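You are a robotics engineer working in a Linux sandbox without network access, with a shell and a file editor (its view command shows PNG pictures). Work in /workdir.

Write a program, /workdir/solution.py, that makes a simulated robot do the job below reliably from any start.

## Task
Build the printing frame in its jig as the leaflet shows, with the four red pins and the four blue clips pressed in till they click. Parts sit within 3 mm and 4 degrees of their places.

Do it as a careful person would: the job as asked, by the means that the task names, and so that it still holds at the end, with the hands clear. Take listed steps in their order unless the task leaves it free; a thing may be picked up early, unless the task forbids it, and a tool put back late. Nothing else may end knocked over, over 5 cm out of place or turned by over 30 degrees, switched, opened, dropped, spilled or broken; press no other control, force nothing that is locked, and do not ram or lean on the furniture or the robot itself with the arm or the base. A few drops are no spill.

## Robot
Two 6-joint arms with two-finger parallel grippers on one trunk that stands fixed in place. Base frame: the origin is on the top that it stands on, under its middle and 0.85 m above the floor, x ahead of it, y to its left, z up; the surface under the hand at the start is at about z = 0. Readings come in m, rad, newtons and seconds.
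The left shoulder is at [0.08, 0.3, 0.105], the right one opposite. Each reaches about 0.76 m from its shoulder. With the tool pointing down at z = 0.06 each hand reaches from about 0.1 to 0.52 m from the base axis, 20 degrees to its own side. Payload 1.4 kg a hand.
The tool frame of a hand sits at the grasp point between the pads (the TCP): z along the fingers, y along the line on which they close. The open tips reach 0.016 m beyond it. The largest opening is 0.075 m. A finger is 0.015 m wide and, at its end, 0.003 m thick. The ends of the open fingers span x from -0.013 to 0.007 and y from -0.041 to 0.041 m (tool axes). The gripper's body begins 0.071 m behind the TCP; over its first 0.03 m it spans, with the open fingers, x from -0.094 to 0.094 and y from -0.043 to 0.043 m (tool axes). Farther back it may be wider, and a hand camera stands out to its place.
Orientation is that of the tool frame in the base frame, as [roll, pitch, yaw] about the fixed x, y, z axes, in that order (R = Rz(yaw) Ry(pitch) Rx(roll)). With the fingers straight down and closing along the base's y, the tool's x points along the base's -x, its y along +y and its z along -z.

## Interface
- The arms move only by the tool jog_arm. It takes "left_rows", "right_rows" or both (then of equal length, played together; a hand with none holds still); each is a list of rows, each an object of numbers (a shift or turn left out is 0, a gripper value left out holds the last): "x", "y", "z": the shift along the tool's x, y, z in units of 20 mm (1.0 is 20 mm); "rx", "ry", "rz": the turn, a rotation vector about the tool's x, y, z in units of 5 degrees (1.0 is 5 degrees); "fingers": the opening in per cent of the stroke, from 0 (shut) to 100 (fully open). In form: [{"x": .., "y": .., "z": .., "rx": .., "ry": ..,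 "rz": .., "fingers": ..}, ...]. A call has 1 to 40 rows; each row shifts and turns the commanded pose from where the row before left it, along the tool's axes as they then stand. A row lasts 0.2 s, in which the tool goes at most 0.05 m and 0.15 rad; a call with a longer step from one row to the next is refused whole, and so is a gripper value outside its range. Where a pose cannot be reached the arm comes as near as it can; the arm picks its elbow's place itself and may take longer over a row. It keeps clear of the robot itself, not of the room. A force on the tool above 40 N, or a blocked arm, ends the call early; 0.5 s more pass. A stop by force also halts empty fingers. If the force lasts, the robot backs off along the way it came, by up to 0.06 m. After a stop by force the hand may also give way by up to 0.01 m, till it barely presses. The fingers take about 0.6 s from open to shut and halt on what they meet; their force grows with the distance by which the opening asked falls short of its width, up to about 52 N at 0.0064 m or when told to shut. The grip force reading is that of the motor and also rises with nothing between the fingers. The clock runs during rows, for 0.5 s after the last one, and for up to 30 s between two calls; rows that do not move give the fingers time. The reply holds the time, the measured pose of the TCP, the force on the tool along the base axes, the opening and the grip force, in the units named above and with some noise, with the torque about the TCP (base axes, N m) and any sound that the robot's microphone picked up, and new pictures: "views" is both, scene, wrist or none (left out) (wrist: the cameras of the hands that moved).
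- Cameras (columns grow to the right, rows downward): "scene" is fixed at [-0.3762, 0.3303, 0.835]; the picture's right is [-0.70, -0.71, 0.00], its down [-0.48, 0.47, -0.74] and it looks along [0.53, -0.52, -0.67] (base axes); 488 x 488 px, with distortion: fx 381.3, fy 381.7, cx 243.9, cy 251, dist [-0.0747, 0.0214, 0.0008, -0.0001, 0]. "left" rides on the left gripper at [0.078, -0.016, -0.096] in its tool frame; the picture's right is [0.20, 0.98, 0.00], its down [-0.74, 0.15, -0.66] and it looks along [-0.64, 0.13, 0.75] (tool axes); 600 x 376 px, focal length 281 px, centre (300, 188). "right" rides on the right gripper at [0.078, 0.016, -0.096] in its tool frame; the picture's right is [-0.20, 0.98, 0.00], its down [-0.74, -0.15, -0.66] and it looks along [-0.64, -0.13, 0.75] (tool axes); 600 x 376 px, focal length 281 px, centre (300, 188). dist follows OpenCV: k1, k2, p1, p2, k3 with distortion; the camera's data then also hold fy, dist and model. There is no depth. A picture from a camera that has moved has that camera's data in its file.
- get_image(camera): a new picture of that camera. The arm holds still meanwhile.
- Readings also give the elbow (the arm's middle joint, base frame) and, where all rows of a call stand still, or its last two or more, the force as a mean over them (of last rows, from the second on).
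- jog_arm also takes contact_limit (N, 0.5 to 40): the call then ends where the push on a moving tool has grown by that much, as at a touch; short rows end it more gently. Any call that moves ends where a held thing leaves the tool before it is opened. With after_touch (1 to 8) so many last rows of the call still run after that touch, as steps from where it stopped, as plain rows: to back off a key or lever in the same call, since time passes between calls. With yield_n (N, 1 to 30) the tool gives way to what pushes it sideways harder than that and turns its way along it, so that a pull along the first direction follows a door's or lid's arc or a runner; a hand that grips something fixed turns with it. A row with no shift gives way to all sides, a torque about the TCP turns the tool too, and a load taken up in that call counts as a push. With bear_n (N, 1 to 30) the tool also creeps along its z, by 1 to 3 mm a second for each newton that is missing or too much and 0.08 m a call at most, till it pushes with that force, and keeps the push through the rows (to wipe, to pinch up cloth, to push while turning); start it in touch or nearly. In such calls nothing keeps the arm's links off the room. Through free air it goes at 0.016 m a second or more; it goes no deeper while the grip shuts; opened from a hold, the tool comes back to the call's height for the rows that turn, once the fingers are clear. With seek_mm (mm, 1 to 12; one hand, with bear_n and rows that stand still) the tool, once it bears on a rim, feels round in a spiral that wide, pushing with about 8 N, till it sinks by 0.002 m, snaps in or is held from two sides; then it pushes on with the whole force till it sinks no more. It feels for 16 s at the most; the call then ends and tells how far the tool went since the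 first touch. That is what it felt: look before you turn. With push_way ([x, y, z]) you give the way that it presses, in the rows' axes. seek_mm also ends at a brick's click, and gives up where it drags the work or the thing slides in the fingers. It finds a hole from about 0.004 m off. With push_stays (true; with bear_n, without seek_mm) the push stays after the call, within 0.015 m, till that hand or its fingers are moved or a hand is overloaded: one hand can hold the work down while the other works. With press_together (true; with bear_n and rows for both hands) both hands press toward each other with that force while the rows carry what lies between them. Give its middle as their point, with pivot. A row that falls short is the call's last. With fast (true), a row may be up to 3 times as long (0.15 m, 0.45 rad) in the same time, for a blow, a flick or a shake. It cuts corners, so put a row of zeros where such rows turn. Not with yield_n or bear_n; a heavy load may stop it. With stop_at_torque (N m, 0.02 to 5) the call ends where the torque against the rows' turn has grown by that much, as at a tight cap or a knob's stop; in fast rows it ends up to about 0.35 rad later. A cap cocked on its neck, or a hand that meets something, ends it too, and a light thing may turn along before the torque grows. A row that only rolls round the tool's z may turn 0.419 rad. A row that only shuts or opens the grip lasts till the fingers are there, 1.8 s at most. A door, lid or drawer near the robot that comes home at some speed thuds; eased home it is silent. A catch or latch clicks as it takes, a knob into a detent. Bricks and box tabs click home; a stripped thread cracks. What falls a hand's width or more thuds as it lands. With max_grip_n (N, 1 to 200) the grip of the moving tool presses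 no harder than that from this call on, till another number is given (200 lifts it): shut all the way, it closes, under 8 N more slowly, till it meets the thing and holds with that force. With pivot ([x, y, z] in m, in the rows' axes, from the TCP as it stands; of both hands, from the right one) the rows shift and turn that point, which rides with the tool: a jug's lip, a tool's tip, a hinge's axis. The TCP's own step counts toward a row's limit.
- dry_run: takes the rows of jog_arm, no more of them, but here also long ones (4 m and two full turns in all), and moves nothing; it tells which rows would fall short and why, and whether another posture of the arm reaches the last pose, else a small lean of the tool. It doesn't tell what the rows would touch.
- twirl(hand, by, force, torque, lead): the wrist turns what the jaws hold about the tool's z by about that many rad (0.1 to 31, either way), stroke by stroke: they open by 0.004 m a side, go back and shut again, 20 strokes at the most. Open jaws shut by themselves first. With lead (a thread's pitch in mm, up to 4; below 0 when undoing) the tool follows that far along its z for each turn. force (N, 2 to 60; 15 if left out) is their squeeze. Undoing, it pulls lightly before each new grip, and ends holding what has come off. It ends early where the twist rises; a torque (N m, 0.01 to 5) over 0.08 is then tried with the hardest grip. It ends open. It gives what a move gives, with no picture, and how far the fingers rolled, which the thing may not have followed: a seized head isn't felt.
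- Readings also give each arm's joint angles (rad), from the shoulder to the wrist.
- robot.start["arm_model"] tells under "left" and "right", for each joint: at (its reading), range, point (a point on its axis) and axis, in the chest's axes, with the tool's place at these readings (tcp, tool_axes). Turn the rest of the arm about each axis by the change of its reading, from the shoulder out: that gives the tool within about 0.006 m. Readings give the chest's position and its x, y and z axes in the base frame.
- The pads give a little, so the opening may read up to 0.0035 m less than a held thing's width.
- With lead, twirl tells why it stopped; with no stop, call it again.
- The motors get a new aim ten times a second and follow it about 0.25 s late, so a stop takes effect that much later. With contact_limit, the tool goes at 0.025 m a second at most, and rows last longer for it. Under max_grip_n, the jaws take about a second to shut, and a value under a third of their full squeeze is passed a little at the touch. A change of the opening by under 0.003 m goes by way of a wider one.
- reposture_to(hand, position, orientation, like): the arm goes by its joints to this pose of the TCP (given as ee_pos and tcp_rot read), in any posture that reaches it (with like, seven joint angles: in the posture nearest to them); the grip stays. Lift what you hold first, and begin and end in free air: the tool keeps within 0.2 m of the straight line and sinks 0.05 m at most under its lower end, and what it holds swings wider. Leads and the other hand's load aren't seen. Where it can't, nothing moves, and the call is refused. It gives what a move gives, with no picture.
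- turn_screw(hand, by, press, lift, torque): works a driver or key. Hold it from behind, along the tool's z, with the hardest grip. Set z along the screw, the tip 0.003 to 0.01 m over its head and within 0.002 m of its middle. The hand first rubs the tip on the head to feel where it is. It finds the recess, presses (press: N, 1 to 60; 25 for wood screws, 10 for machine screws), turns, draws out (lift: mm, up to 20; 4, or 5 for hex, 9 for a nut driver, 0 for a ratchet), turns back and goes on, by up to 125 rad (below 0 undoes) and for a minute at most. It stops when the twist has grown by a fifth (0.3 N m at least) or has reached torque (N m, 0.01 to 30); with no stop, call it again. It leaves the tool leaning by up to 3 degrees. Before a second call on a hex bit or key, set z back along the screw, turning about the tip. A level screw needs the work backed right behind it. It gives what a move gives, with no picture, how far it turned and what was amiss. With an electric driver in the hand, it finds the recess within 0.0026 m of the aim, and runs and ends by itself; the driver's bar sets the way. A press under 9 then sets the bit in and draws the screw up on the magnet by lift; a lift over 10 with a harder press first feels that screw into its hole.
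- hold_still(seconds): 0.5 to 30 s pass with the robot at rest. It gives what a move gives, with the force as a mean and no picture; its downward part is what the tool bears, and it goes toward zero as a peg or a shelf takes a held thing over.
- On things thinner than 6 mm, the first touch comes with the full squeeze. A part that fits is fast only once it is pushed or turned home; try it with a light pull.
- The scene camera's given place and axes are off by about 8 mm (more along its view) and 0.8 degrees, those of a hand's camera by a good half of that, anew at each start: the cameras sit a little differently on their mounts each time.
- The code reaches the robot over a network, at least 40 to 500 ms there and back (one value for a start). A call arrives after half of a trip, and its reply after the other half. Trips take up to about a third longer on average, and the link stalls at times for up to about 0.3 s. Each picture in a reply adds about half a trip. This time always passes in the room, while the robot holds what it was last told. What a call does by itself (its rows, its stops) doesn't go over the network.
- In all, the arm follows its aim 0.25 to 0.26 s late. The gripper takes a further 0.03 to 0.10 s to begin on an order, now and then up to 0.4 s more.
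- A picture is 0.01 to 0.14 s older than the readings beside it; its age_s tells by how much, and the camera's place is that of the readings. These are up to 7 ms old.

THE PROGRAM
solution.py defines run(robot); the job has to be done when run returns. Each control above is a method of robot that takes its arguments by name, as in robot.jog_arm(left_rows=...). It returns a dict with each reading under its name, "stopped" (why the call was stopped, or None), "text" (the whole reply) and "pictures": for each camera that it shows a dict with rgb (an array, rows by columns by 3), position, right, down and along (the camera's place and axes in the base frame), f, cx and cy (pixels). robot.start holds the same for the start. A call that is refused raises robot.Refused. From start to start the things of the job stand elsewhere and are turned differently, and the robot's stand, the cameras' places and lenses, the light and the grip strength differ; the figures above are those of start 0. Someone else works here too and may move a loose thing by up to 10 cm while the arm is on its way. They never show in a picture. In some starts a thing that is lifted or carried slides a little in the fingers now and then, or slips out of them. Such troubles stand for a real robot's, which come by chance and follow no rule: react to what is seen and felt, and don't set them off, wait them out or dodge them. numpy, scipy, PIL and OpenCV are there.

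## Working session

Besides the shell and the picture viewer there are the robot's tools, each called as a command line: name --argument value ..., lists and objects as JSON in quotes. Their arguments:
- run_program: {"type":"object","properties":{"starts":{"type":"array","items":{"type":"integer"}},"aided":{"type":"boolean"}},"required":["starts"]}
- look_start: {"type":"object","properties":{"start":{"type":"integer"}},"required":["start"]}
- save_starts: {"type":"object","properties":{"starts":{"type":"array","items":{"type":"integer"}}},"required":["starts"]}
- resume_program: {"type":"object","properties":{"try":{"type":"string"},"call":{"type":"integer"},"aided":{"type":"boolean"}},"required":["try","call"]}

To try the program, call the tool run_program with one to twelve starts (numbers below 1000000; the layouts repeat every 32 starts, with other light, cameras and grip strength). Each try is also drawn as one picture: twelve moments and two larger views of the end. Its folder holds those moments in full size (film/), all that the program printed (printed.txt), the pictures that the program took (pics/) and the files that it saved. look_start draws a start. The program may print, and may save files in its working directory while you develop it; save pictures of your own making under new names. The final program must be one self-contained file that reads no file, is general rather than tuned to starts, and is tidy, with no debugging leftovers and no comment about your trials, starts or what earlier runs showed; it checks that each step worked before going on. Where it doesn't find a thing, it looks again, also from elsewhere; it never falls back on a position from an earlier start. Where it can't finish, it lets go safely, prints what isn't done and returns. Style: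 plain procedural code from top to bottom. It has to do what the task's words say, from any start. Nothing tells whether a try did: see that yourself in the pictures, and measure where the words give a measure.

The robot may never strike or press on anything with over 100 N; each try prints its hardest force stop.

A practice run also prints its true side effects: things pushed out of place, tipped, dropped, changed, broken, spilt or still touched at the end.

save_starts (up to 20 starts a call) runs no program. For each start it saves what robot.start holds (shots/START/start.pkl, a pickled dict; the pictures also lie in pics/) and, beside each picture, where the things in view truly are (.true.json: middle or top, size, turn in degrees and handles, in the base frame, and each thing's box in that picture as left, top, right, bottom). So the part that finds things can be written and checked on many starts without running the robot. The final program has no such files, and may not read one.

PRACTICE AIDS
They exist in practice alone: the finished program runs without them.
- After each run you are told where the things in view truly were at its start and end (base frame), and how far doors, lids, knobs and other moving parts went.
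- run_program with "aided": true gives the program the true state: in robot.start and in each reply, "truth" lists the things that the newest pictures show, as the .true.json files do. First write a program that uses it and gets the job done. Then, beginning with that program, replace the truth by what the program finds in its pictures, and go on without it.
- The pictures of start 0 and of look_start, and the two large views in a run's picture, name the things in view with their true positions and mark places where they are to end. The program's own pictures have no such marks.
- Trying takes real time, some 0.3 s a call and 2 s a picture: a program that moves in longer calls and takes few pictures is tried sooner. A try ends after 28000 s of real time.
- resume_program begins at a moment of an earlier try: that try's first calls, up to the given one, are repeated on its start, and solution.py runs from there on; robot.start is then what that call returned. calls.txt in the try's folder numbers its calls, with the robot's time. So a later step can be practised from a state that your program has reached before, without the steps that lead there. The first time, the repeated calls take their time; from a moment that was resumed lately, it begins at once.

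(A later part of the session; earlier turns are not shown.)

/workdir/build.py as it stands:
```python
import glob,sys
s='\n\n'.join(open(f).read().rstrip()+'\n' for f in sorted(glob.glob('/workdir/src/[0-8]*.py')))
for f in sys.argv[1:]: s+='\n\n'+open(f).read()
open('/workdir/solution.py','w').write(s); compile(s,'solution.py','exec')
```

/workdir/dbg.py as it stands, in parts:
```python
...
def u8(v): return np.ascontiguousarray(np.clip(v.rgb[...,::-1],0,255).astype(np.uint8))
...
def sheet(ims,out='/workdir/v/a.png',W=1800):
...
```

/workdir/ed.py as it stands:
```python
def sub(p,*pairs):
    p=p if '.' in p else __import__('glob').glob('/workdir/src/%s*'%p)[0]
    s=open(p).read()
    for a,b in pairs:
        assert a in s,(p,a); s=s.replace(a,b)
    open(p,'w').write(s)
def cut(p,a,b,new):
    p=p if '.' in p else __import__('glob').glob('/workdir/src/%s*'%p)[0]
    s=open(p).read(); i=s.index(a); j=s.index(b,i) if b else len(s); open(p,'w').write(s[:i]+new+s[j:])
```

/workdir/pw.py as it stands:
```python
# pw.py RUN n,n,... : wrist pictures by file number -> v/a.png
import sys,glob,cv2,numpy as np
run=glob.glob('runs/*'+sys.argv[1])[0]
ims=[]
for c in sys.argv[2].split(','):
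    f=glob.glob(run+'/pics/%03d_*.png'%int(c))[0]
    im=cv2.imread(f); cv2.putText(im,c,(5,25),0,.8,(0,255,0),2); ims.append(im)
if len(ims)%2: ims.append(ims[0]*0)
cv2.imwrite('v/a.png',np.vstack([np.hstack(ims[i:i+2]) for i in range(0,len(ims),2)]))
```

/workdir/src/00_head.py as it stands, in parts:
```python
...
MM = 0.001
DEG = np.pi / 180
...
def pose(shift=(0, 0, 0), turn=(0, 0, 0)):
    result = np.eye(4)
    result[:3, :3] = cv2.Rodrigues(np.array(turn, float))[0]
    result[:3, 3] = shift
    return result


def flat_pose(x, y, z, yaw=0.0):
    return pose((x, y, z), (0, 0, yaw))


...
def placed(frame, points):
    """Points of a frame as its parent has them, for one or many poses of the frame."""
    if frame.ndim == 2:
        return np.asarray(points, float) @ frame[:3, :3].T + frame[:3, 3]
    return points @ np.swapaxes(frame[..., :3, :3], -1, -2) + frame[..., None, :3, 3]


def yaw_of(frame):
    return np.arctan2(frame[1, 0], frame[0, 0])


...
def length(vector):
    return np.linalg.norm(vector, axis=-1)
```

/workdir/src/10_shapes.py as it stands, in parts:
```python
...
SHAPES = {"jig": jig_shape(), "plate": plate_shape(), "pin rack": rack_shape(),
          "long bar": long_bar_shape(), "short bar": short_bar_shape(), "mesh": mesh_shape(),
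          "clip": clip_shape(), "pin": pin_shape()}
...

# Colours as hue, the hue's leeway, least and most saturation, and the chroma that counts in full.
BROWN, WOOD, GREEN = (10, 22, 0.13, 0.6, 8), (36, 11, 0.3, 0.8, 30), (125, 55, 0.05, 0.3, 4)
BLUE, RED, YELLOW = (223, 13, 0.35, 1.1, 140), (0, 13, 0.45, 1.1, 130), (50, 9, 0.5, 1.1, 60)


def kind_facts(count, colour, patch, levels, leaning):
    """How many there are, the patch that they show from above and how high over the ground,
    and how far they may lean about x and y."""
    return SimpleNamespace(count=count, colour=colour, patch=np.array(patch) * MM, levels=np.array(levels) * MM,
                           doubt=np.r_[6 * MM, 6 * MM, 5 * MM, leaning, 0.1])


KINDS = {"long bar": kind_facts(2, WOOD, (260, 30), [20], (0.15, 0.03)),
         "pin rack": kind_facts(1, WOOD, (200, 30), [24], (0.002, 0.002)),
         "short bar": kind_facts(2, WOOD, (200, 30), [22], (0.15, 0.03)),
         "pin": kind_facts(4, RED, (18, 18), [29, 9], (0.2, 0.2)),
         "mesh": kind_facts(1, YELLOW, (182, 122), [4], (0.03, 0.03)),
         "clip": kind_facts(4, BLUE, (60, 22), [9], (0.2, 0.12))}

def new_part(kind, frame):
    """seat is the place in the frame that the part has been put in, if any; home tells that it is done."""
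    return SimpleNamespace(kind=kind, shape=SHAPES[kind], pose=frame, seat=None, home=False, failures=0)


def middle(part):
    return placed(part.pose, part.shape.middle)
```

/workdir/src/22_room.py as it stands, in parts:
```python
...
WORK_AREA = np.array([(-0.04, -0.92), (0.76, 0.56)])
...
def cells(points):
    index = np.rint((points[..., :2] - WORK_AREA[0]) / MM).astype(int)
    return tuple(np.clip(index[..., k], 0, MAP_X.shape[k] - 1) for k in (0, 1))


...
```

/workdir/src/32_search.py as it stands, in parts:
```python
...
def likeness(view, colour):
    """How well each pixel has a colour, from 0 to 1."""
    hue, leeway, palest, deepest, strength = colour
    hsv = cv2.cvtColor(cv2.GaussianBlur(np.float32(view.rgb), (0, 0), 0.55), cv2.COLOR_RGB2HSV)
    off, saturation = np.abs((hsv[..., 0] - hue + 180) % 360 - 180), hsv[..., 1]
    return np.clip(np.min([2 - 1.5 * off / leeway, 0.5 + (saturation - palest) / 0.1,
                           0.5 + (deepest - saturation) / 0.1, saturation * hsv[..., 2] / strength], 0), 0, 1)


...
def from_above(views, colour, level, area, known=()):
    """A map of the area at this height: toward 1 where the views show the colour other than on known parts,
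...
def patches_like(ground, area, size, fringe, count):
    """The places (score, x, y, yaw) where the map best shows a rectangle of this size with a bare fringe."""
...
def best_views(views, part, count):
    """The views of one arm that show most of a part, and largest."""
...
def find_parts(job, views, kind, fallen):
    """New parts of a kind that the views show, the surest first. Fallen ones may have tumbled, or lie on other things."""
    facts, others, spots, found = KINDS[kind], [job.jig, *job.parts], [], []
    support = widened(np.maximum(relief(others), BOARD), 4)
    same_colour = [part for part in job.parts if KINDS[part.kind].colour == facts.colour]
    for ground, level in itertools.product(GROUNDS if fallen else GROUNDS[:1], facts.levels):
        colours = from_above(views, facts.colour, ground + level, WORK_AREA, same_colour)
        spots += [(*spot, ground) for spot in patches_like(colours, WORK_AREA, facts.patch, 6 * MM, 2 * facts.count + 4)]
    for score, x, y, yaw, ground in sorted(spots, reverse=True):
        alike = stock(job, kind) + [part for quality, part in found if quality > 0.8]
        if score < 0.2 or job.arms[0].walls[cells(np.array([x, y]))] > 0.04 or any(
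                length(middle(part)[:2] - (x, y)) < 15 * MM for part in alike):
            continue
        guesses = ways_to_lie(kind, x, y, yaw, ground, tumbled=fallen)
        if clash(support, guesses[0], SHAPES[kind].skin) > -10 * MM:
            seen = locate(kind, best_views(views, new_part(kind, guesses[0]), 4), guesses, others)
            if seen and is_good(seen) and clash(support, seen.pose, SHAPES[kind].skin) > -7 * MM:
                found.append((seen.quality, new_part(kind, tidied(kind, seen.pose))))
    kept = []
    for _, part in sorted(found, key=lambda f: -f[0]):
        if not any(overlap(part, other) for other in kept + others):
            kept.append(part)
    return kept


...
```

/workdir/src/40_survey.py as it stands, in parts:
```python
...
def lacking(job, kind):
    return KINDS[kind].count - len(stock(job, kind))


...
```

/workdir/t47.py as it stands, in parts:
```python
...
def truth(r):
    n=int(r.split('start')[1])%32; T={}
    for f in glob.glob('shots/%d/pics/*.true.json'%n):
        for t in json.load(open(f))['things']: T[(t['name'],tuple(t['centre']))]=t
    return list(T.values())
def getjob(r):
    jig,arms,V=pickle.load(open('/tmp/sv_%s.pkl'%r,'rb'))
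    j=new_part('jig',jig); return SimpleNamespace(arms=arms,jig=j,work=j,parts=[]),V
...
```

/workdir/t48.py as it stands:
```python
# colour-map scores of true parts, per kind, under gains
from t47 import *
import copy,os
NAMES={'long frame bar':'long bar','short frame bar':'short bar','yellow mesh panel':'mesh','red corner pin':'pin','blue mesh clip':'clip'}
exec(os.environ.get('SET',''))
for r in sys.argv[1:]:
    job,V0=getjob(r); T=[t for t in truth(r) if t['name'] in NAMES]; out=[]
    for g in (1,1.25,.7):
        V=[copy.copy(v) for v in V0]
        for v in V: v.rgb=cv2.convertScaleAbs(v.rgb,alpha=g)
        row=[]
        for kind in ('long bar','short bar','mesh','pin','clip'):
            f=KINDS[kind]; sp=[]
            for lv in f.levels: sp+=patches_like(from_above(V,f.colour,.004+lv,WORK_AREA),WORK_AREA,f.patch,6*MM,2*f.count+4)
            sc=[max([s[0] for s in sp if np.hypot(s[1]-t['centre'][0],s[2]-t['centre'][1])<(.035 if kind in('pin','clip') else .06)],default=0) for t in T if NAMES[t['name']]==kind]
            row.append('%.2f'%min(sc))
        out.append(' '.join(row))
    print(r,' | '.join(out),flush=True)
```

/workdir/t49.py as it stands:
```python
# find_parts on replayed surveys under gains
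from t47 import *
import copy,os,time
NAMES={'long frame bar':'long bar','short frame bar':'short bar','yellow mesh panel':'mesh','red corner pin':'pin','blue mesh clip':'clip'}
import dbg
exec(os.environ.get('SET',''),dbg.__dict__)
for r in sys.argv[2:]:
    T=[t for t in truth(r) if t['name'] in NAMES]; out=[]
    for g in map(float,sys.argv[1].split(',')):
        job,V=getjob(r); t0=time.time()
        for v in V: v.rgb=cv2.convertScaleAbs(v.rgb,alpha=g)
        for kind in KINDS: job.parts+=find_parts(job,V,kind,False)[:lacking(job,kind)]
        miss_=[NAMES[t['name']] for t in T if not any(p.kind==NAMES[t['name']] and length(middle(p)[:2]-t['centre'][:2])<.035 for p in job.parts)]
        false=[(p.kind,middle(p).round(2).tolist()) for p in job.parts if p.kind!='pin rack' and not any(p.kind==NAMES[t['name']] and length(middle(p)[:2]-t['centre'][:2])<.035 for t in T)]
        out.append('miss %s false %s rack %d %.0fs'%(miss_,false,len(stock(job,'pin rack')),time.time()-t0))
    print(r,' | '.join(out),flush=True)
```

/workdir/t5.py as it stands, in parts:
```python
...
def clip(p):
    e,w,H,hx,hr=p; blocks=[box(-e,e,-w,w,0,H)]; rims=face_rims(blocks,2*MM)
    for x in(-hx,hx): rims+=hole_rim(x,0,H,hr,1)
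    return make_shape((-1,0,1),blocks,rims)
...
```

```bash
cd /workdir; export OMP_NUM_THREADS=1 OPENBLAS_NUM_THREADS=1
cat > t50.py <<'E'
from t47 import *
import dbg,os
exec(os.environ.get('SET',''),dbg.__dict__)
ims=[]
for a in sys.argv[1:]:
    r,g,kinds=a.split(','); job,V=getjob(r)
    for v in V: v.rgb=cv2.convertScaleAbs(v.rgb,alpha=float(g))
    f0=dbg.locate
    def loc(kind,vs,gs,o):
        s=f0(kind,vs,gs,o); print('  ',kind,placed(gs[0],SHAPES[kind].middle)[:2].round(3),round(yaw_of(gs[0])/DEG),[v.n for v in vs],s and (round(s.quality,2),round(s.hits),s.pose[:3,3].round(3))); return s
    dbg.locate=loc; print(a,[(t['name'][:5],t['centre'],t['yaw']) for t in truth(r) if ('bar' if 'bar' in kinds else 'corner pin') in t['name'] and 'board' not in t['name']])
    for kind in kinds.split('+'): job.parts+=dbg.find_parts(job,V,kind,False)[:lacking(job,kind)]
    dbg.locate=f0
    m=from_above(V,KINDS[kind].colour,.026,WORK_AREA); ims.append(cv2.cvtColor(np.uint8((m+1)*127),cv2.COLOR_GRAY2BGR))
    v=best_views(V,new_part('mesh',flat_pose(.38,-.4,0)),1)[0]; ims.append(u8(v))
sheet(ims,W=1250)
E
export SET='KINDS["mesh"].colour=(56,17,0.25,1.1,60); KINDS["pin"].colour=(0,13,0.37,1.1,130); KINDS["pin rack"].colour=KINDS["long bar"].colour=KINDS["short bar"].colour=(38,13,0.27,0.8,30)'
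python3 t50.py "034_start226,1,long bar" "037_start269,1,pin" "037_start261,1.2,long bar+pin rack+short bar" "034_start227,1.2,long bar+pin rack+short bar"
```

```text
034_start226,1,long bar [('long ', [0.16, -0.514, 0.02], 88.0), ('short', [0.403, -0.34, 0.02], -2.0), ('long ', [0.263, -0.46, 0.024], 90.0), ('short', [0.486, -0.424, 0.02], 7.0)]
   long bar [ 0.27 -0.46] 90 [37, 53, 28] (np.float64(0.96), 637, array([ 0.27 , -0.46 ,  0.007]))
   long bar [ 0.172 -0.518] 86 [24, 52, 46, 37] (np.float64(0.56), 800, array([ 0.17 , -0.514,  0.003]))
   long bar [0.293 0.122] 90 [83, 79, 67, 70] (np.float64(0.43), 462, array([0.296, 0.15 , 0.022]))
   long bar [ 0.5   -0.423] 7 [40, 28, 42, 5] (np.float64(0.35), 806, array([ 0.517, -0.419,  0.004]))
   long bar [ 0.27  -0.345] 90 [53, 23, 19, 9] (np.float64(0.29), 338, array([ 0.268, -0.387,  0.004]))
   long bar [ 0.27  -0.575] 90 [37, 41, 24, 52] (np.float64(0.14), 316, array([ 0.269, -0.54 ,  0.006]))
   long bar [ 0.418 -0.87 ] 0 [41, 31, 46, 50] (np.float64(0.25), 328, array([ 0.443, -0.864,  0.002]))
037_start269,1,pin [('red c', [0.245, 0.219, 0.012], 165.0), ('red c', [0.247, 0.073, 0.017], -107.0), ('red c', [0.169, 0.025, 0.017], -78.0), ('red c', [0.233, 0.113, 0.017], 134.0)]
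   pin [0.255 0.11 ] 0 [83, 67, 84, 73] (np.float64(0.93), 158, array([0.255, 0.111, 0.001]))
   pin [0.19  0.022] 0 [64, 59, 73, 67] (np.float64(0.91), 185, array([0.19 , 0.024, 0.001]))
   pin [0.27 0.07] 0 [83, 73, 71, 67] (np.float64(0.92), 194, array([0.269, 0.071, 0.001]))
   pin [0.272 0.217] 0 [76, 83, 77, 84] (np.float64(0.4), 77, array([0.248, 0.213, 0.013]))
   pin [0.272 0.215] 0 [76, 83, 77, 84] (np.float64(0.41), 79, array([0.248, 0.214, 0.012]))
   pin [ 0.59  -0.782] 0 [50, 31] (np.float64(0.34), 22, array([ 0.585, -0.785,  0.034]))
   pin [ 0.628 -0.778] 0 [50, 31] (np.float64(0.33), 22, array([ 0.602, -0.776,  0.013]))
   pin [ 0.67  -0.442] 0 [37] (np.float64(0.31), 13, array([ 0.671, -0.441,  0.004]))
   pin [ 0.103 -0.445] 0 [53, 24, 26, 42] (np.float64(0.31), 66, array([ 0.08 , -0.426,  0.006]))
   pin [0.215 0.302] 0 [76, 80, 79] (np.float64(0.31), 38, array([0.235, 0.318, 0.008]))
   pin [ 0.617 -0.765] 0 [50, 31] (np.float64(0.38), 26, array([ 0.591, -0.775,  0.013]))
   pin [0.585 0.427] 0 [77, 83] (np.float64(0.0), 0, array([0.611, 0.436, 0.013]))
   pin [ 0.582 -0.77 ] 0 [50, 31] (np.float64(0.45), 40, array([ 0.586, -0.793,  0.004]))
   pin [0.285 0.217] 0 [76, 83, 77, 84] (np.float64(0.38), 78, array([ 0.276,  0.217, -0.003]))
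   pin [0.26  0.215] 0 [76, 83, 77, 79] (np.float64(0.43), 61, array([0.243, 0.214, 0.008]))
   pin [ 0.662 -0.44 ] 0 [37, 31] (np.float64(0.32), 19, array([ 0.642, -0.43 ,  0.006]))
   pin [ 0.552 -0.172] 0 [36, 52, 37, 5] (np.float64(0.4), 51, array([ 0.541, -0.193,  0.002]))
   pin [0.555 0.118] 0 [84, 77] (np.float64(0.35), 24, array([0.563, 0.145, 0.007]))
   pin [0.222 0.3  ] 0 [76, 80, 79] (np.float64(0.25), 21, array([0.214, 0.3  , 0.033]))
   pin [0.005 0.372] 0 [83, 80] (np.float64(0.09), 4, array([0.004, 0.371, 0.003]))
037_start261,1.2,long bar+pin rack+short bar [('long ', [0.202, -0.466, 0.024], -90.0), ('short', [0.405, -0.36, 0.02], -180.0), ('long ', [0.253, -0.466, 0.024], 90.0), ('short', [0.347, -0.532, 0.02], 69.0)]
   long bar [0.29  0.158] 90 [72, 70] (np.float64(0.45), 296, array([0.292, 0.158, 0.004]))
   long bar [ 0.25  -0.468] 90 [84, 25, 47, 28] (np.float64(0.83), 980, array([ 0.251, -0.467,  0.007]))
   long bar [ 0.565 -0.875] 0 [32, 51] (np.float64(0.24), 147, array([ 0.596, -0.88 ,  0.004]))
   long bar [ 0.2   -0.458] 90 [25, 28, 46, 41] (np.float64(0.94), 1195, array([ 0.199, -0.467,  0.006]))
   long bar [ 0.45  -0.875] 0 [32, 40] (np.float64(0.22), 176, array([ 0.481, -0.875,  0.007]))
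   long bar [ 0.342 -0.532] 68 [47, 40, 7, 28] (np.float64(0.35), 646, array([ 0.344, -0.534,  0.006]))
   long bar [ 0.252 -0.355] 90 [46, 23, 7, 28] (np.float64(0.17), 463, array([ 0.252, -0.386,  0.012]))
   long bar [0.288 0.045] 90 [12, 20, 36, 8] (np.float64(0.21), 241, array([0.288, 0.081, 0.012]))
   pin rack [0.29  0.145] 90 [72, 70, 64, 68] (np.float64(0.99), 451, array([0.289, 0.144, 0.007]))
   pin rack [ 0.59 -0.87] 0 [32] (np.float64(0.2), 76, array([ 0.588, -0.869,  0.006]))
   pin rack [ 0.5  -0.87] 0 [32, 40] (np.float64(0.14), 96, array([ 0.502, -0.867,  0.012]))
   pin rack [ 0.34 -0.53] 64 [47, 7, 41, 28] (np.float64(0.43), 382, array([ 0.344, -0.535,  0.006]))
   pin rack [0.288 0.057] 90 [12, 8, 20, 36] (np.float64(0.34), 217, array([0.289, 0.044, 0.006]))
   pin rack [0.293 0.233] 86 [70, 74, 79, 72] (np.float64(0.24), 165, array([0.29 , 0.239, 0.007]))
   short bar [ 0.592 -0.872] 0 [32, 51] (np.float64(0.22), 100, array([ 0.603, -0.878,  0.008]))
   short bar [ 0.342 -0.532] 68 [47, 40, 7, 28] (np.float64(0.92), 856, array([ 0.344, -0.535,  0.006]))
   short bar [ 0.502 -0.872] 0 [32, 40] (np.float64(0.27), 161, array([ 0.506, -0.874,  0.009]))
   short bar [ 0.37  -0.872] 0 [40, 27, 32] (np.float64(0.27), 243, array([ 0.385, -0.867,  0.012]))
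034_start227,1.2,long bar+pin rack+short bar [('long ', [0.313, -0.563, 0.024], 90.0), ('short', [0.415, -0.355, 0.02], -180.0), ('long ', [0.263, -0.46, 0.024], 90.0), ('short', [0.525, -0.412, 0.02], 178.0)]
   long bar [0.285 0.138] 90 [82, 77, 84, 79] (np.float64(0.45), 345, array([0.281, 0.105, 0.002]))
   long bar [ 0.252 -0.465] 90 [33, 7, 44, 42] (np.float64(0.9), 1205, array([ 0.253, -0.465,  0.006]))
   long bar [ 0.572 -0.883] 0 [47, 39] (np.float64(0.32), 267, array([ 0.585, -0.88 ,  0.013]))
   long bar [ 0.303 -0.568] 90 [47, 33, 44, 39] (np.float64(0.85), 1006, array([ 0.303, -0.568,  0.007]))
   long bar [ 0.255 -0.353] 90 [7, 24, 21, 33] (np.float64(0.23), 503, array([ 0.253, -0.388,  0.011]))
   long bar [ 0.522 -0.42 ] 176 [42, 36, 30] (np.float64(0.46), 371, array([ 0.49 , -0.418,  0.007]))
   long bar [0.288 0.25 ] 90 [79, 82, 80, 81] (np.float64(0.31), 269, array([0.284, 0.28 , 0.009]))
   pin rack [0.285 0.14 ] 90 [82, 77, 79, 73] (np.float64(0.97), 435, array([0.285, 0.14 , 0.008]))
   pin rack [ 0.59 -0.88] 0 [47, 39] (np.float64(0.31), 146, array([ 0.601, -0.887, -0.004]))
   pin rack [ 0.515 -0.42 ] 176 [42, 30, 36, 50] (np.float64(0.47), 210, array([ 0.514, -0.419,  0.005]))
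   pin rack [0.288 0.227] 90 [79, 82, 84, 80] (np.float64(0.48), 259, array([0.286, 0.241, 0.008]))
   pin rack [0.283 0.052] 86 [12, 27, 37, 8] (np.float64(0.17), 135, array([0.284, 0.055, 0.008]))
   short bar [ 0.592 -0.88 ] 0 [47, 39] (np.float64(0.29), 224, array([ 0.591, -0.881,  0.012]))
   short bar [ 0.515 -0.42 ] 176 [42, 30, 36] (np.float64(0.93), 498, array([ 0.516, -0.42 ,  0.007]))
   short bar [ 0.502 -0.88 ] 0 [39, 47] (np.float64(0.22), 206, array([ 0.509, -0.878,  0.01 ]))
   short bar [ 0.408 -0.348] 176 [42, 36, 5, 50] (np.float64(0.5), 528, array([ 0.407, -0.359,  0.008]))
   short bar [ 0.68  -0.883] 0 [47] (np.float64(0.33), 76, array([ 0.692, -0.888,  0.003]))
   short bar [0.17  0.457] 90 [80] (np.float64(0.36), 122, array([0.172, 0.457, 0.004]))
   short bar [ 0.038 -0.865] 176 [44, 31] (np.float64(0.2), 112, array([ 0.038, -0.863,  0.005]))
```

View /workdir/v/a.png

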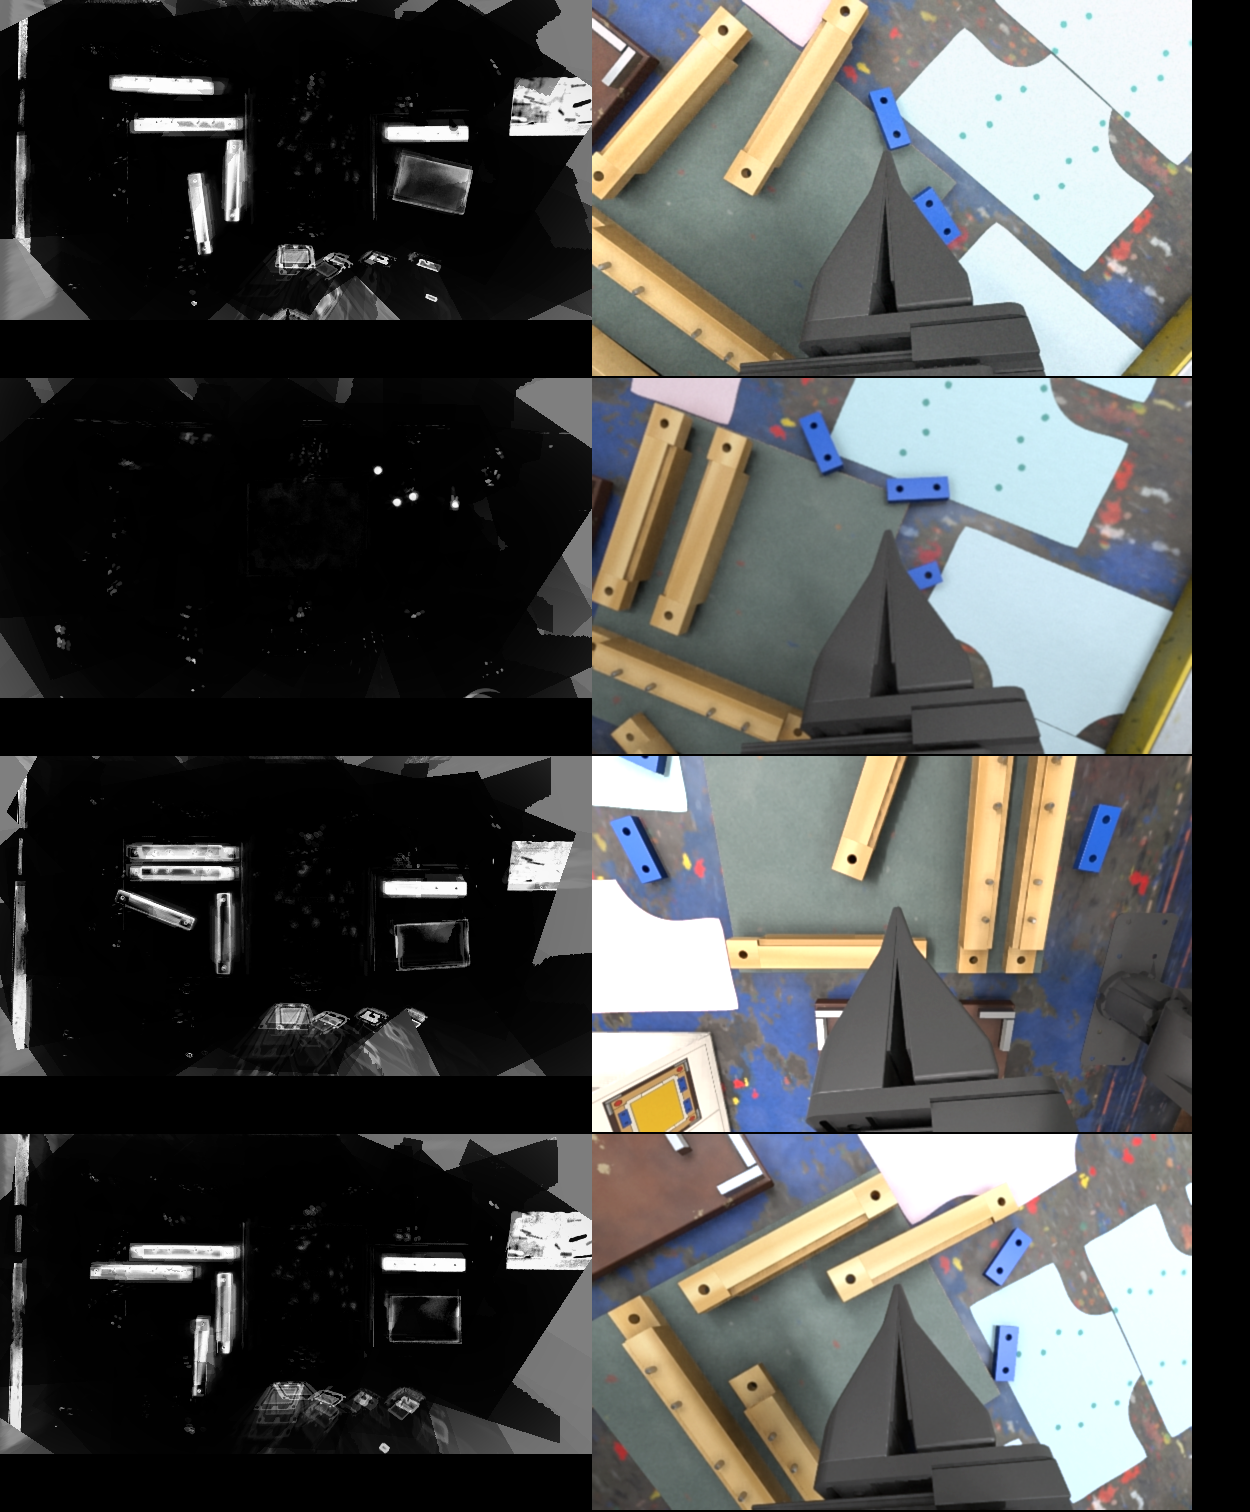

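```bash
cd /workdir; export OMP_NUM_THREADS=1 OPENBLAS_NUM_THREADS=1; grep -n "likeness\|BROWN\|GREEN" src/*.py; python3 - <<'E'
from ed import *
sub('32',('''    hue, leeway, palest, deepest, strength = colour
    hsv = cv2.cvtColor(cv2.GaussianBlur(np.float32(view.rgb), (0, 0), 0.55), cv2.COLOR_RGB2HSV)
    off, saturation = np.abs((hsv[..., 0] - hue + 180) % 360 - 180), hsv[..., 1]
    return np.clip(np.min([2 - 1.5 * off / leeway, 0.5 + (saturation - palest) / 0.1,
                           0.5 + (deepest - saturation) / 0.1, saturation * hsv[..., 2] / strength], 0), 0, 1)
''','''    hue, leeway, palest, deepest, strength, drift = colour
    hues, saturation, value = cv2.split(cv2.cvtColor(cv2.GaussianBlur(np.float32(view.rgb), (0, 0), 0.55), cv2.COLOR_RGB2HSV))
    half_drift = drift / 2 * np.clip((value - 222) / 16, 0, 1)
    off = np.abs((hues - hue - half_drift + 180) % 360 - 180) - half_drift
    return np.clip(np.min([2 - 1.5 * off / leeway, 0.5 + (saturation - palest) / 0.1,
                           0.5 + (deepest - saturation) / 0.1, saturation * value / strength], 0), 0, 1)
'''))
sub('10',('''# Colours as hue, the hue's leeway, least and most saturation, and the chroma that counts in full.
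BROWN, WOOD, GREEN = (10, 22, 0.13, 0.6, 8), (36, 11, 0.3, 0.8, 30), (125, 55, 0.05, 0.3, 4)
BLUE, RED, YELLOW = (223, 13, 0.35, 1.1, 140), (0, 13, 0.45, 1.1, 130), (50, 9, 0.5, 1.1, 60)
''','''# Colours as hue, the hue's leeway, least and most saturation, the chroma that counts in full,
# and how far the hue may rise where the picture is overexposed.
BROWN, WOOD, GREEN = (10, 22, 0.13, 0.6, 8, 0), (36, 11, 0.26, 0.8, 30, 15), (125, 55, 0.05, 0.3, 4, 0)
BLUE, RED, YELLOW = (219, 17, 0.35, 1.1, 140, 0), (0, 13, 0.37, 1.1, 130, 0), (53, 13, 0.25, 1.1, 60, 10)
'''))
E
unset SET; R=$(ls /tmp/sv_*.pkl | sed 's/.*sv_//;s/.pkl//'); set -- $R; python3 t48.py ${@:1:8} > o1.txt & python3 t48.py ${@:9} > o2.txt; wait; cat o1.txt o2.txt
```

```text
src/10_shapes.py:153:BROWN, WOOD, GREEN = (10, 22, 0.13, 0.6, 8), (36, 11, 0.3, 0.8, 30), (125, 55, 0.05, 0.3, 4)
src/32_search.py:7:def likeness(view, colour):
src/32_search.py:45:        total += weight * (2 * sample(likeness(view, colour) * unexplained(view, known), pixels) - 1)
src/32_search.py:185:    green = cv2.morphologyEx(np.uint8(from_above(views, GREEN, BOARD, WORK_AREA) > 0.2), cv2.MORPH_OPEN, np.ones((3, 3)))
src/35_looking.py:111:    found = patches_like(from_above(views, BROWN, PLATE * MM, area), area, (0.29, 0.23), 12 * MM, count)
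034_start224 0.64 0.59 0.93 0.60 0.65 | 0.38 0.00 0.86 0.38 0.55 | 0.60 0.54 0.93 0.44 0.49
034_start225 0.65 0.67 0.92 0.69 0.66 | 0.52 0.38 0.87 0.70 0.71 | 0.66 0.67 0.92 0.52 0.48
034_start226 0.65 0.48 0.89 0.74 0.74 | 0.52 0.00 0.78 0.70 0.62 | 0.66 0.44 0.89 0.55 0.57
034_start227 0.66 0.50 0.94 0.63 0.68 | 0.55 0.00 0.91 0.57 0.72 | 0.67 0.50 0.93 0.44 0.49
034_start228 0.69 0.40 0.94 0.62 0.70 | 0.55 0.40 0.85 0.59 0.71 | 0.70 0.39 0.94 0.50 0.51
034_start229 0.76 0.70 0.92 0.58 0.67 | 0.74 0.59 0.91 0.63 0.71 | 0.77 0.72 0.92 0.42 0.47
034_start230 0.65 0.47 0.83 0.64 0.66 | 0.50 0.00 0.72 0.48 0.35 | 0.64 0.47 0.81 0.46 0.46
034_start231 0.74 0.69 0.84 0.45 0.68 | 0.69 0.68 0.58 0.32 0.78 | 0.75 0.70 0.72 0.33 0.48
037_start248 0.50 0.60 0.93 0.62 0.71 | 0.45 0.36 0.83 0.44 0.79 | 0.51 0.61 0.92 0.45 0.50
037_start249 0.74 0.59 0.97 0.65 0.75 | 0.57 0.00 0.96 0.61 0.53 | 0.74 0.57 0.96 0.47 0.54
037_start259 0.72 0.45 0.92 0.59 0.54 | 0.58 0.40 0.86 0.57 0.65 | 0.73 0.46 0.91 0.44 0.39
037_start261 0.73 0.61 0.91 0.68 0.72 | 0.57 0.00 0.88 0.68 0.57 | 0.74 0.55 0.91 0.52 0.52
037_start269 0.57 0.43 0.87 0.74 0.71 | 0.41 0.35 0.72 0.68 0.73 | 0.50 0.41 0.55 0.57 0.52
037_start273 0.65 0.57 0.90 0.68 0.67 | 0.44 0.43 0.88 0.68 0.56 | 0.65 0.54 0.89 0.49 0.48
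037_start275 0.66 0.58 0.94 0.58 0.66 | 0.65 0.44 0.93 0.57 0.72 | 0.67 0.62 0.94 0.44 0.46
037_start276 0.76 0.78 0.92 0.60 0.63 | 0.73 0.77 0.88 0.65 0.73 | 0.78 0.79 0.90 0.44 0.44
```

```bash
cd /workdir; export OMP_NUM_THREADS=1 OPENBLAS_NUM_THREADS=1
timeout 400 python3 t49.py 1,1.2 034_start226 034_start227 034_start228 034_start231 > o1.txt & timeout 400 python3 t49.py 1,1.2 037_start249 037_start261 037_start269 037_start273 > o2.txt; wait; cat o1.txt o2.txt
```

```text
034_start226 miss ['long bar'] false [] rack 1 28s | miss ['long bar', 'short bar'] false [] rack 1 29s
034_start227 miss [] false [] rack 1 30s | miss ['short bar'] false [] rack 1 34s
034_start228 miss [] false [] rack 1 40s | miss [] false [] rack 1 40s
034_start231 miss [] false [] rack 1 40s | miss [] false [] rack 1 38s
037_start249 miss [] false [('clip', [0.42, -0.46, 0.01])] rack 1 27s | miss [] false [('clip', [0.42, -0.46, 0.01])] rack 1 25s
037_start261 miss [] false [] rack 1 34s | miss ['short bar'] false [] rack 1 39s
037_start269 miss ['pin'] false [] rack 1 36s | miss ['pin'] false [] rack 1 33s
037_start273 miss [] false [] rack 1 32s | miss [] false [] rack 1 31s
```

View /workdir/runs/037_start261/film.png

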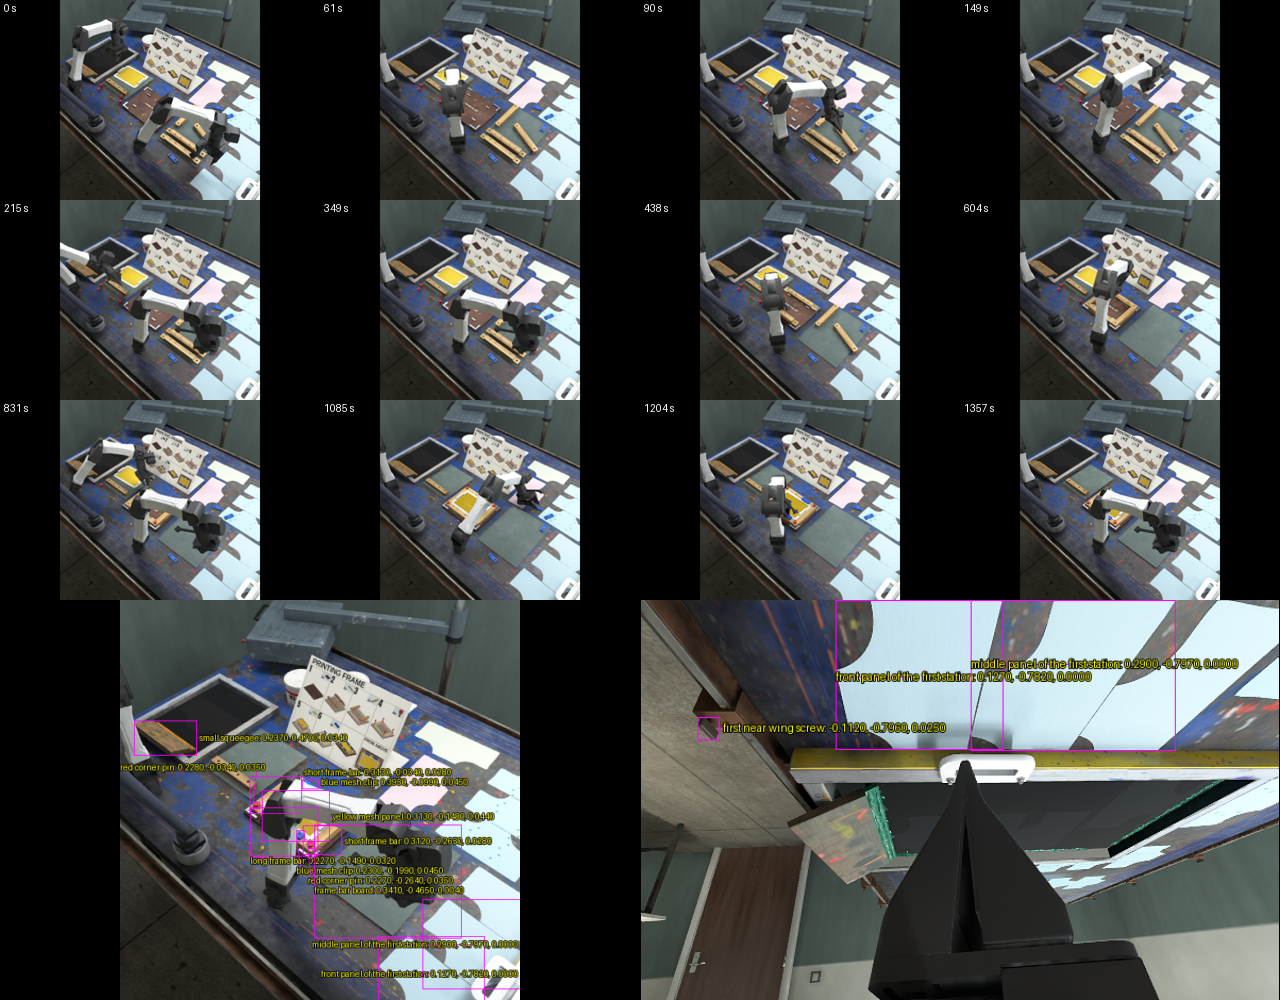

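```bash
cd /workdir; export OMP_NUM_THREADS=1 OPENBLAS_NUM_THREADS=1; cat src/22_room.py | head -70; python3 - <<'E'
from ed import *
sub('32',('''        spots += [(*spot, ground) for spot in patches_like(colours, WORK_AREA, facts.patch, 6 * MM, 2 * facts.count + 4)]
''','''        spots += [(*spot, ground) for spot in patches_like(colours, WORK_AREA, facts.patch, 6 * MM, 24)
                  if job.arms[0].walls[cells(np.array(spot[1:3]))] <= 0.04][:2 * facts.count + 4]
'''),('''        if score < 0.2 or job.arms[0].walls[cells(np.array([x, y]))] > 0.04 or any(
                length(middle(part)[:2] - (x, y)) < 15 * MM for part in alike):
''','''        if score < 0.2 or any(length(middle(part)[:2] - (x, y)) < 15 * MM for part in alike):
'''))
E
timeout 400 python3 t49.py 1,1.2 034_start226 034_start227 > o1.txt & timeout 400 python3 t49.py 1,1.2 037_start261 037_start248 > o2.txt; wait; cat o1.txt o2.txt; L=$(ls runs/037_start261/pics | grep -E "(right|left).png" | sort -n | tail -4 | cut -d_ -f1 | tr '\n' ',' | sed 's/,$//'); python3 pw.py 037_start261 $L
```

```text
# ---------------------------------------------------------------- maps of heights

WORK_AREA = np.array([(-0.04, -0.92), (0.76, 0.56)])
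MAP_X, MAP_Y = np.meshgrid(*(np.arange(low, high - MM / 2, MM) for low, high in WORK_AREA.T), indexing="ij")


def cells(points):
    index = np.rint((points[..., :2] - WORK_AREA[0]) / MM).astype(int)
    return tuple(np.clip(index[..., k], 0, MAP_X.shape[k] - 1) for k in (0, 1))


def widened(heights, millimetres):
    return cv2.dilate(heights, cv2.getStructuringElement(cv2.MORPH_ELLIPSE, (2 * millimetres + 1,) * 2))


def rectangle(x, y, depth, width):
    return (np.abs(MAP_X - x) < depth / 2) & (np.abs(MAP_Y - y) < width / 2)


def walls_round(jig_place, arms):
    """Heights to keep off: the leaflet and ink behind the jig, the sample screen with its squeegee on the left,
    and the robot's feet and trunk."""
    x, y = jig_place
    heights = np.clip(2 * (MAP_X - x - 0.24), 0, 0.3) * (MAP_Y > y - 0.12)
    screen = rectangle(x + 0.113, y + 0.62, 0.44, 0.36) & ~rectangle(x + 0.113, y + 0.62, 0.36, 0.28)
    heights = np.max([heights, 0.027 * screen, 0.068 * rectangle(x - 0.075, y + 0.62, 0.116, 0.244)], 0)
    for x, y, _ in map(foot_of, arms):
        heights[rectangle(x, y, 0.08, 0.206)] = 0.024
        heights[np.hypot(MAP_X - x, MAP_Y - y) < 0.06] = 0.6
    heights[np.hypot(MAP_X, MAP_Y) < 0.05] = 0.6
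    return np.float32(np.where(heights > 0, heights, -3 * MM))


def relief(parts):
    heights = np.full(MAP_X.shape, -1, np.float32)
    for body in sorted((placed(part.pose, b) for part in parts for b in part.shape.bodies), key=lambda b: b[:, 2].max()):
        outline = cv2.convexHull(np.int32((body[:, 1::-1] - WORK_AREA[0, ::-1]) / MM * 16))
        cv2.fillConvexPoly(heights, outline, float(body[:, 2].max()), shift=4)
    return heights


def clash(heights, frames, points):
    """How deep the deepest point lies under the map, for one or many poses of the points' frame."""
    world = placed(frames, points)
    return (heights[cells(world)] - world[..., 2]).max(-1)
034_start226 miss ['long bar'] false [] rack 1 43s | miss ['long bar'] false [] rack 1 44s
034_start227 miss [] false [] rack 1 40s | miss ['short bar'] false [] rack 1 40s
037_start261 miss [] false [] rack 1 48s | miss ['short bar'] false [] rack 1 48s
037_start248 miss [] false [] rack 1 44s | miss [] false [] rack 1 43s
```

View /workdir/v/a.png

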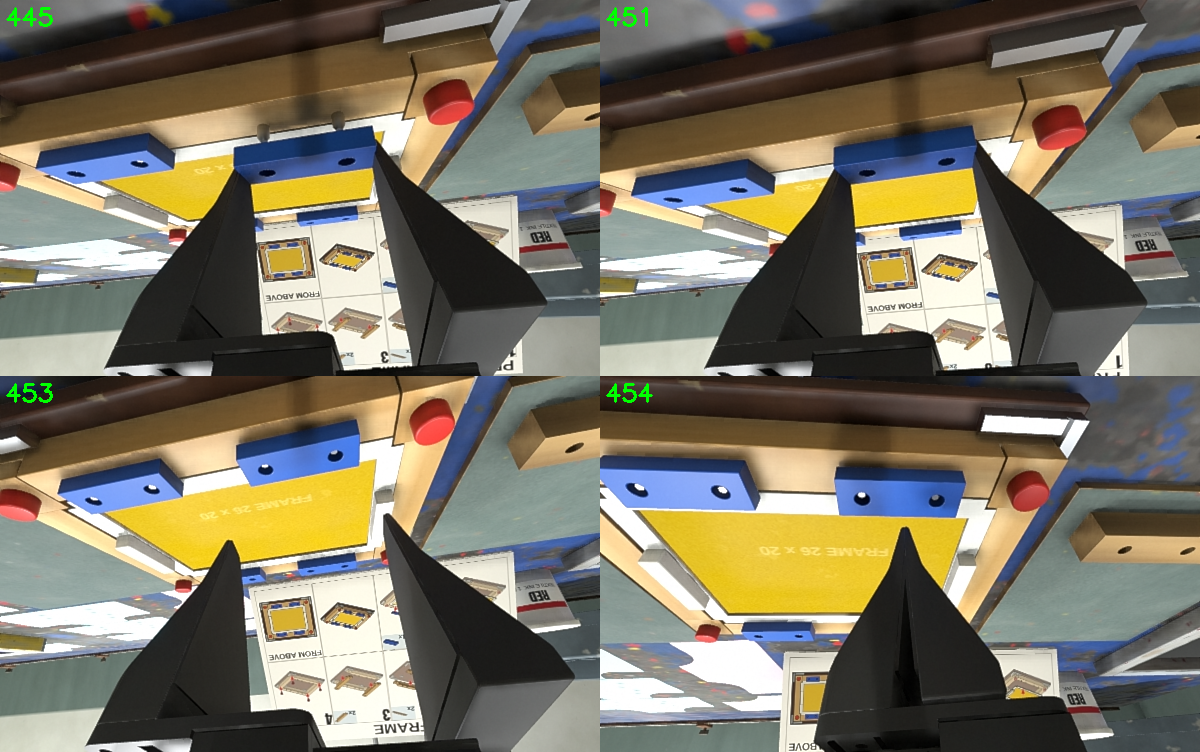

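```bash
cd /workdir; export OMP_NUM_THREADS=1 OPENBLAS_NUM_THREADS=1; python3 t50.py "037_start261,1.2,long bar+pin rack+short bar" | grep short > o1.txt & python3 t50.py "034_start227,1.2,long bar+pin rack+short bar" | grep short; wait; cat o1.txt
```

```text
034_start227,1.2,long bar+pin rack+short bar [('long ', [0.313, -0.563, 0.024], 90.0), ('short', [0.415, -0.355, 0.02], -180.0), ('long ', [0.263, -0.46, 0.024], 90.0), ('short', [0.525, -0.412, 0.02], 178.0)]
   short bar [ 0.515 -0.42 ] 176 [42, 30, 36] (np.float64(0.93), 498, array([ 0.516, -0.42 ,  0.007]))
   short bar [0.378 0.132] 90 [84, 79, 82] (np.float64(0.29), 197, array([0.38 , 0.128, 0.003]))
   short bar [ 0.598 -0.883] 0 [47, 39] (np.float64(0.3), 224, array([ 0.591, -0.881,  0.012]))
   short bar [ 0.408 -0.348] 176 [42, 36, 5, 50] (np.float64(0.5), 528, array([ 0.407, -0.359,  0.008]))
   short bar [0.465 0.142] 90 [82, 84, 79, 80] (np.float64(0.27), 317, array([0.471, 0.15 , 0.003]))
   short bar [0.17  0.457] 90 [80] (np.float64(0.36), 122, array([0.172, 0.457, 0.004]))
   short bar [0.395 0.215] 0 [79, 84, 82, 80] (np.float64(0.26), 227, array([ 0.385,  0.215, -0.005]))
   short bar [ 0.425 -0.415] 176 [42, 30, 5, 7] (np.float64(0.13), 105, array([ 0.391, -0.42 ,  0.007]))
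037_start261,1.2,long bar+pin rack+short bar [('long ', [0.202, -0.466, 0.024], -90.0), ('short', [0.405, -0.36, 0.02], -180.0), ('long ', [0.253, -0.466, 0.024], 90.0), ('short', [0.347, -0.532, 0.02], 69.0)]
   short bar [ 0.342 -0.532] 68 [47, 40, 7, 28] (np.float64(0.92), 856, array([ 0.344, -0.535,  0.006]))
   short bar [0.475 0.155] 94 [76, 72, 74] (np.float64(0.28), 263, array([0.474, 0.156, 0.004]))
   short bar [0.39  0.152] 94 [76, 72, 70, 79] (np.float64(0.24), 166, array([0.386, 0.163, 0.009]))
   short bar [ 0.402 -0.348] 0 [46, 23, 33, 5] (np.float64(0.44), 446, array([ 0.403, -0.363,  0.008]))
   short bar [ 0.305 -0.612] 64 [25, 47, 41, 84] (np.float64(0.18), 453, array([ 0.326, -0.581,  0.007]))
   short bar [0.4   0.235] 0 [70, 79, 76, 74] (np.float64(0.18), 147, array([0.377, 0.231, 0.001]))
   short bar [ 0.378 -0.452] 68 [28, 7, 32, 40] (np.float64(0.26), 457, array([ 0.371, -0.464,  0.007]))
   short bar [0.42  0.082] 0 [76, 72] (np.float64(0.2), 128, array([ 0.41 ,  0.082, -0.004]))
```

```bash
cd /workdir; export OMP_NUM_THREADS=1 OPENBLAS_NUM_THREADS=1; python3 - <<'E'
from ed import *
sub('32',('''    same_colour = [part for part in job.parts if KINDS[part.kind].colour == facts.colour]
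''','''    same_colour = [part for part in job.parts if KINDS[part.kind].colour in (facts.colour, LOOKS_LIKE.get(facts.colour))]
'''))
sub('10',('''(53, 13, 0.25, 1.1, 60, 10)
''','''(53, 13, 0.25, 1.1, 60, 10)
LOOKS_LIKE = {WOOD: YELLOW}
'''),('''KINDS = {"long bar": kind_facts(2, WOOD, (260, 30), [20], (0.15, 0.03)),
''','''KINDS = {"mesh": kind_facts(1, YELLOW, (182, 122), [4], (0.03, 0.03)),
         "long bar": kind_facts(2, WOOD, (260, 30), [20], (0.15, 0.03)),
'''),('''         "mesh": kind_facts(1, YELLOW, (182, 122), [4], (0.03, 0.03)),
         "clip"''','''         "clip"'''))
E
grep -n "KINDS" src/*.py | cut -c1-170; timeout 400 python3 t49.py 1,1.2 034_start231 034_start230 > o1.txt & timeout 400 python3 t49.py 1,1.2 037_start269 037_start275 > o2.txt; wait; cat o1.txt o2.txt; python3 build.py
```

```text
src/10_shapes.py:166:KINDS = {"mesh": kind_facts(1, YELLOW, (182, 122), [4], (0.03, 0.03)),
src/32_search.py:151:    fits, doubt = [], KINDS[kind].doubt
src/32_search.py:161:    facts, others, spots, found = KINDS[kind], [job.jig, *job.parts], [], []
src/32_search.py:163:    same_colour = [part for part in job.parts if KINDS[part.kind].colour in (facts.colour, LOOKS_LIKE.get(facts.colour))]
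src/40_survey.py:17:    return KINDS[kind].count - len(stock(job, kind))
src/40_survey.py:67:    for kind in KINDS:
src/40_survey.py:69:    search(job, KINDS)
src/60_handling.py:64:    doubt = KINDS[part.kind].doubt
src/80_run.py:137:              if (missing := KINDS[kind].count - sum(part.home for part in stock(job, kind)))]
034_start231 miss [] false [] rack 1 38s | miss [] false [] rack 1 42s
034_start230 miss [] false [] rack 1 40s | miss [] false [] rack 1 42s
037_start269 miss ['pin'] false [] rack 1 45s | miss ['pin'] false [] rack 1 37s
037_start275 miss [] false [] rack 1 44s | miss [] false [] rack 1 42s
```

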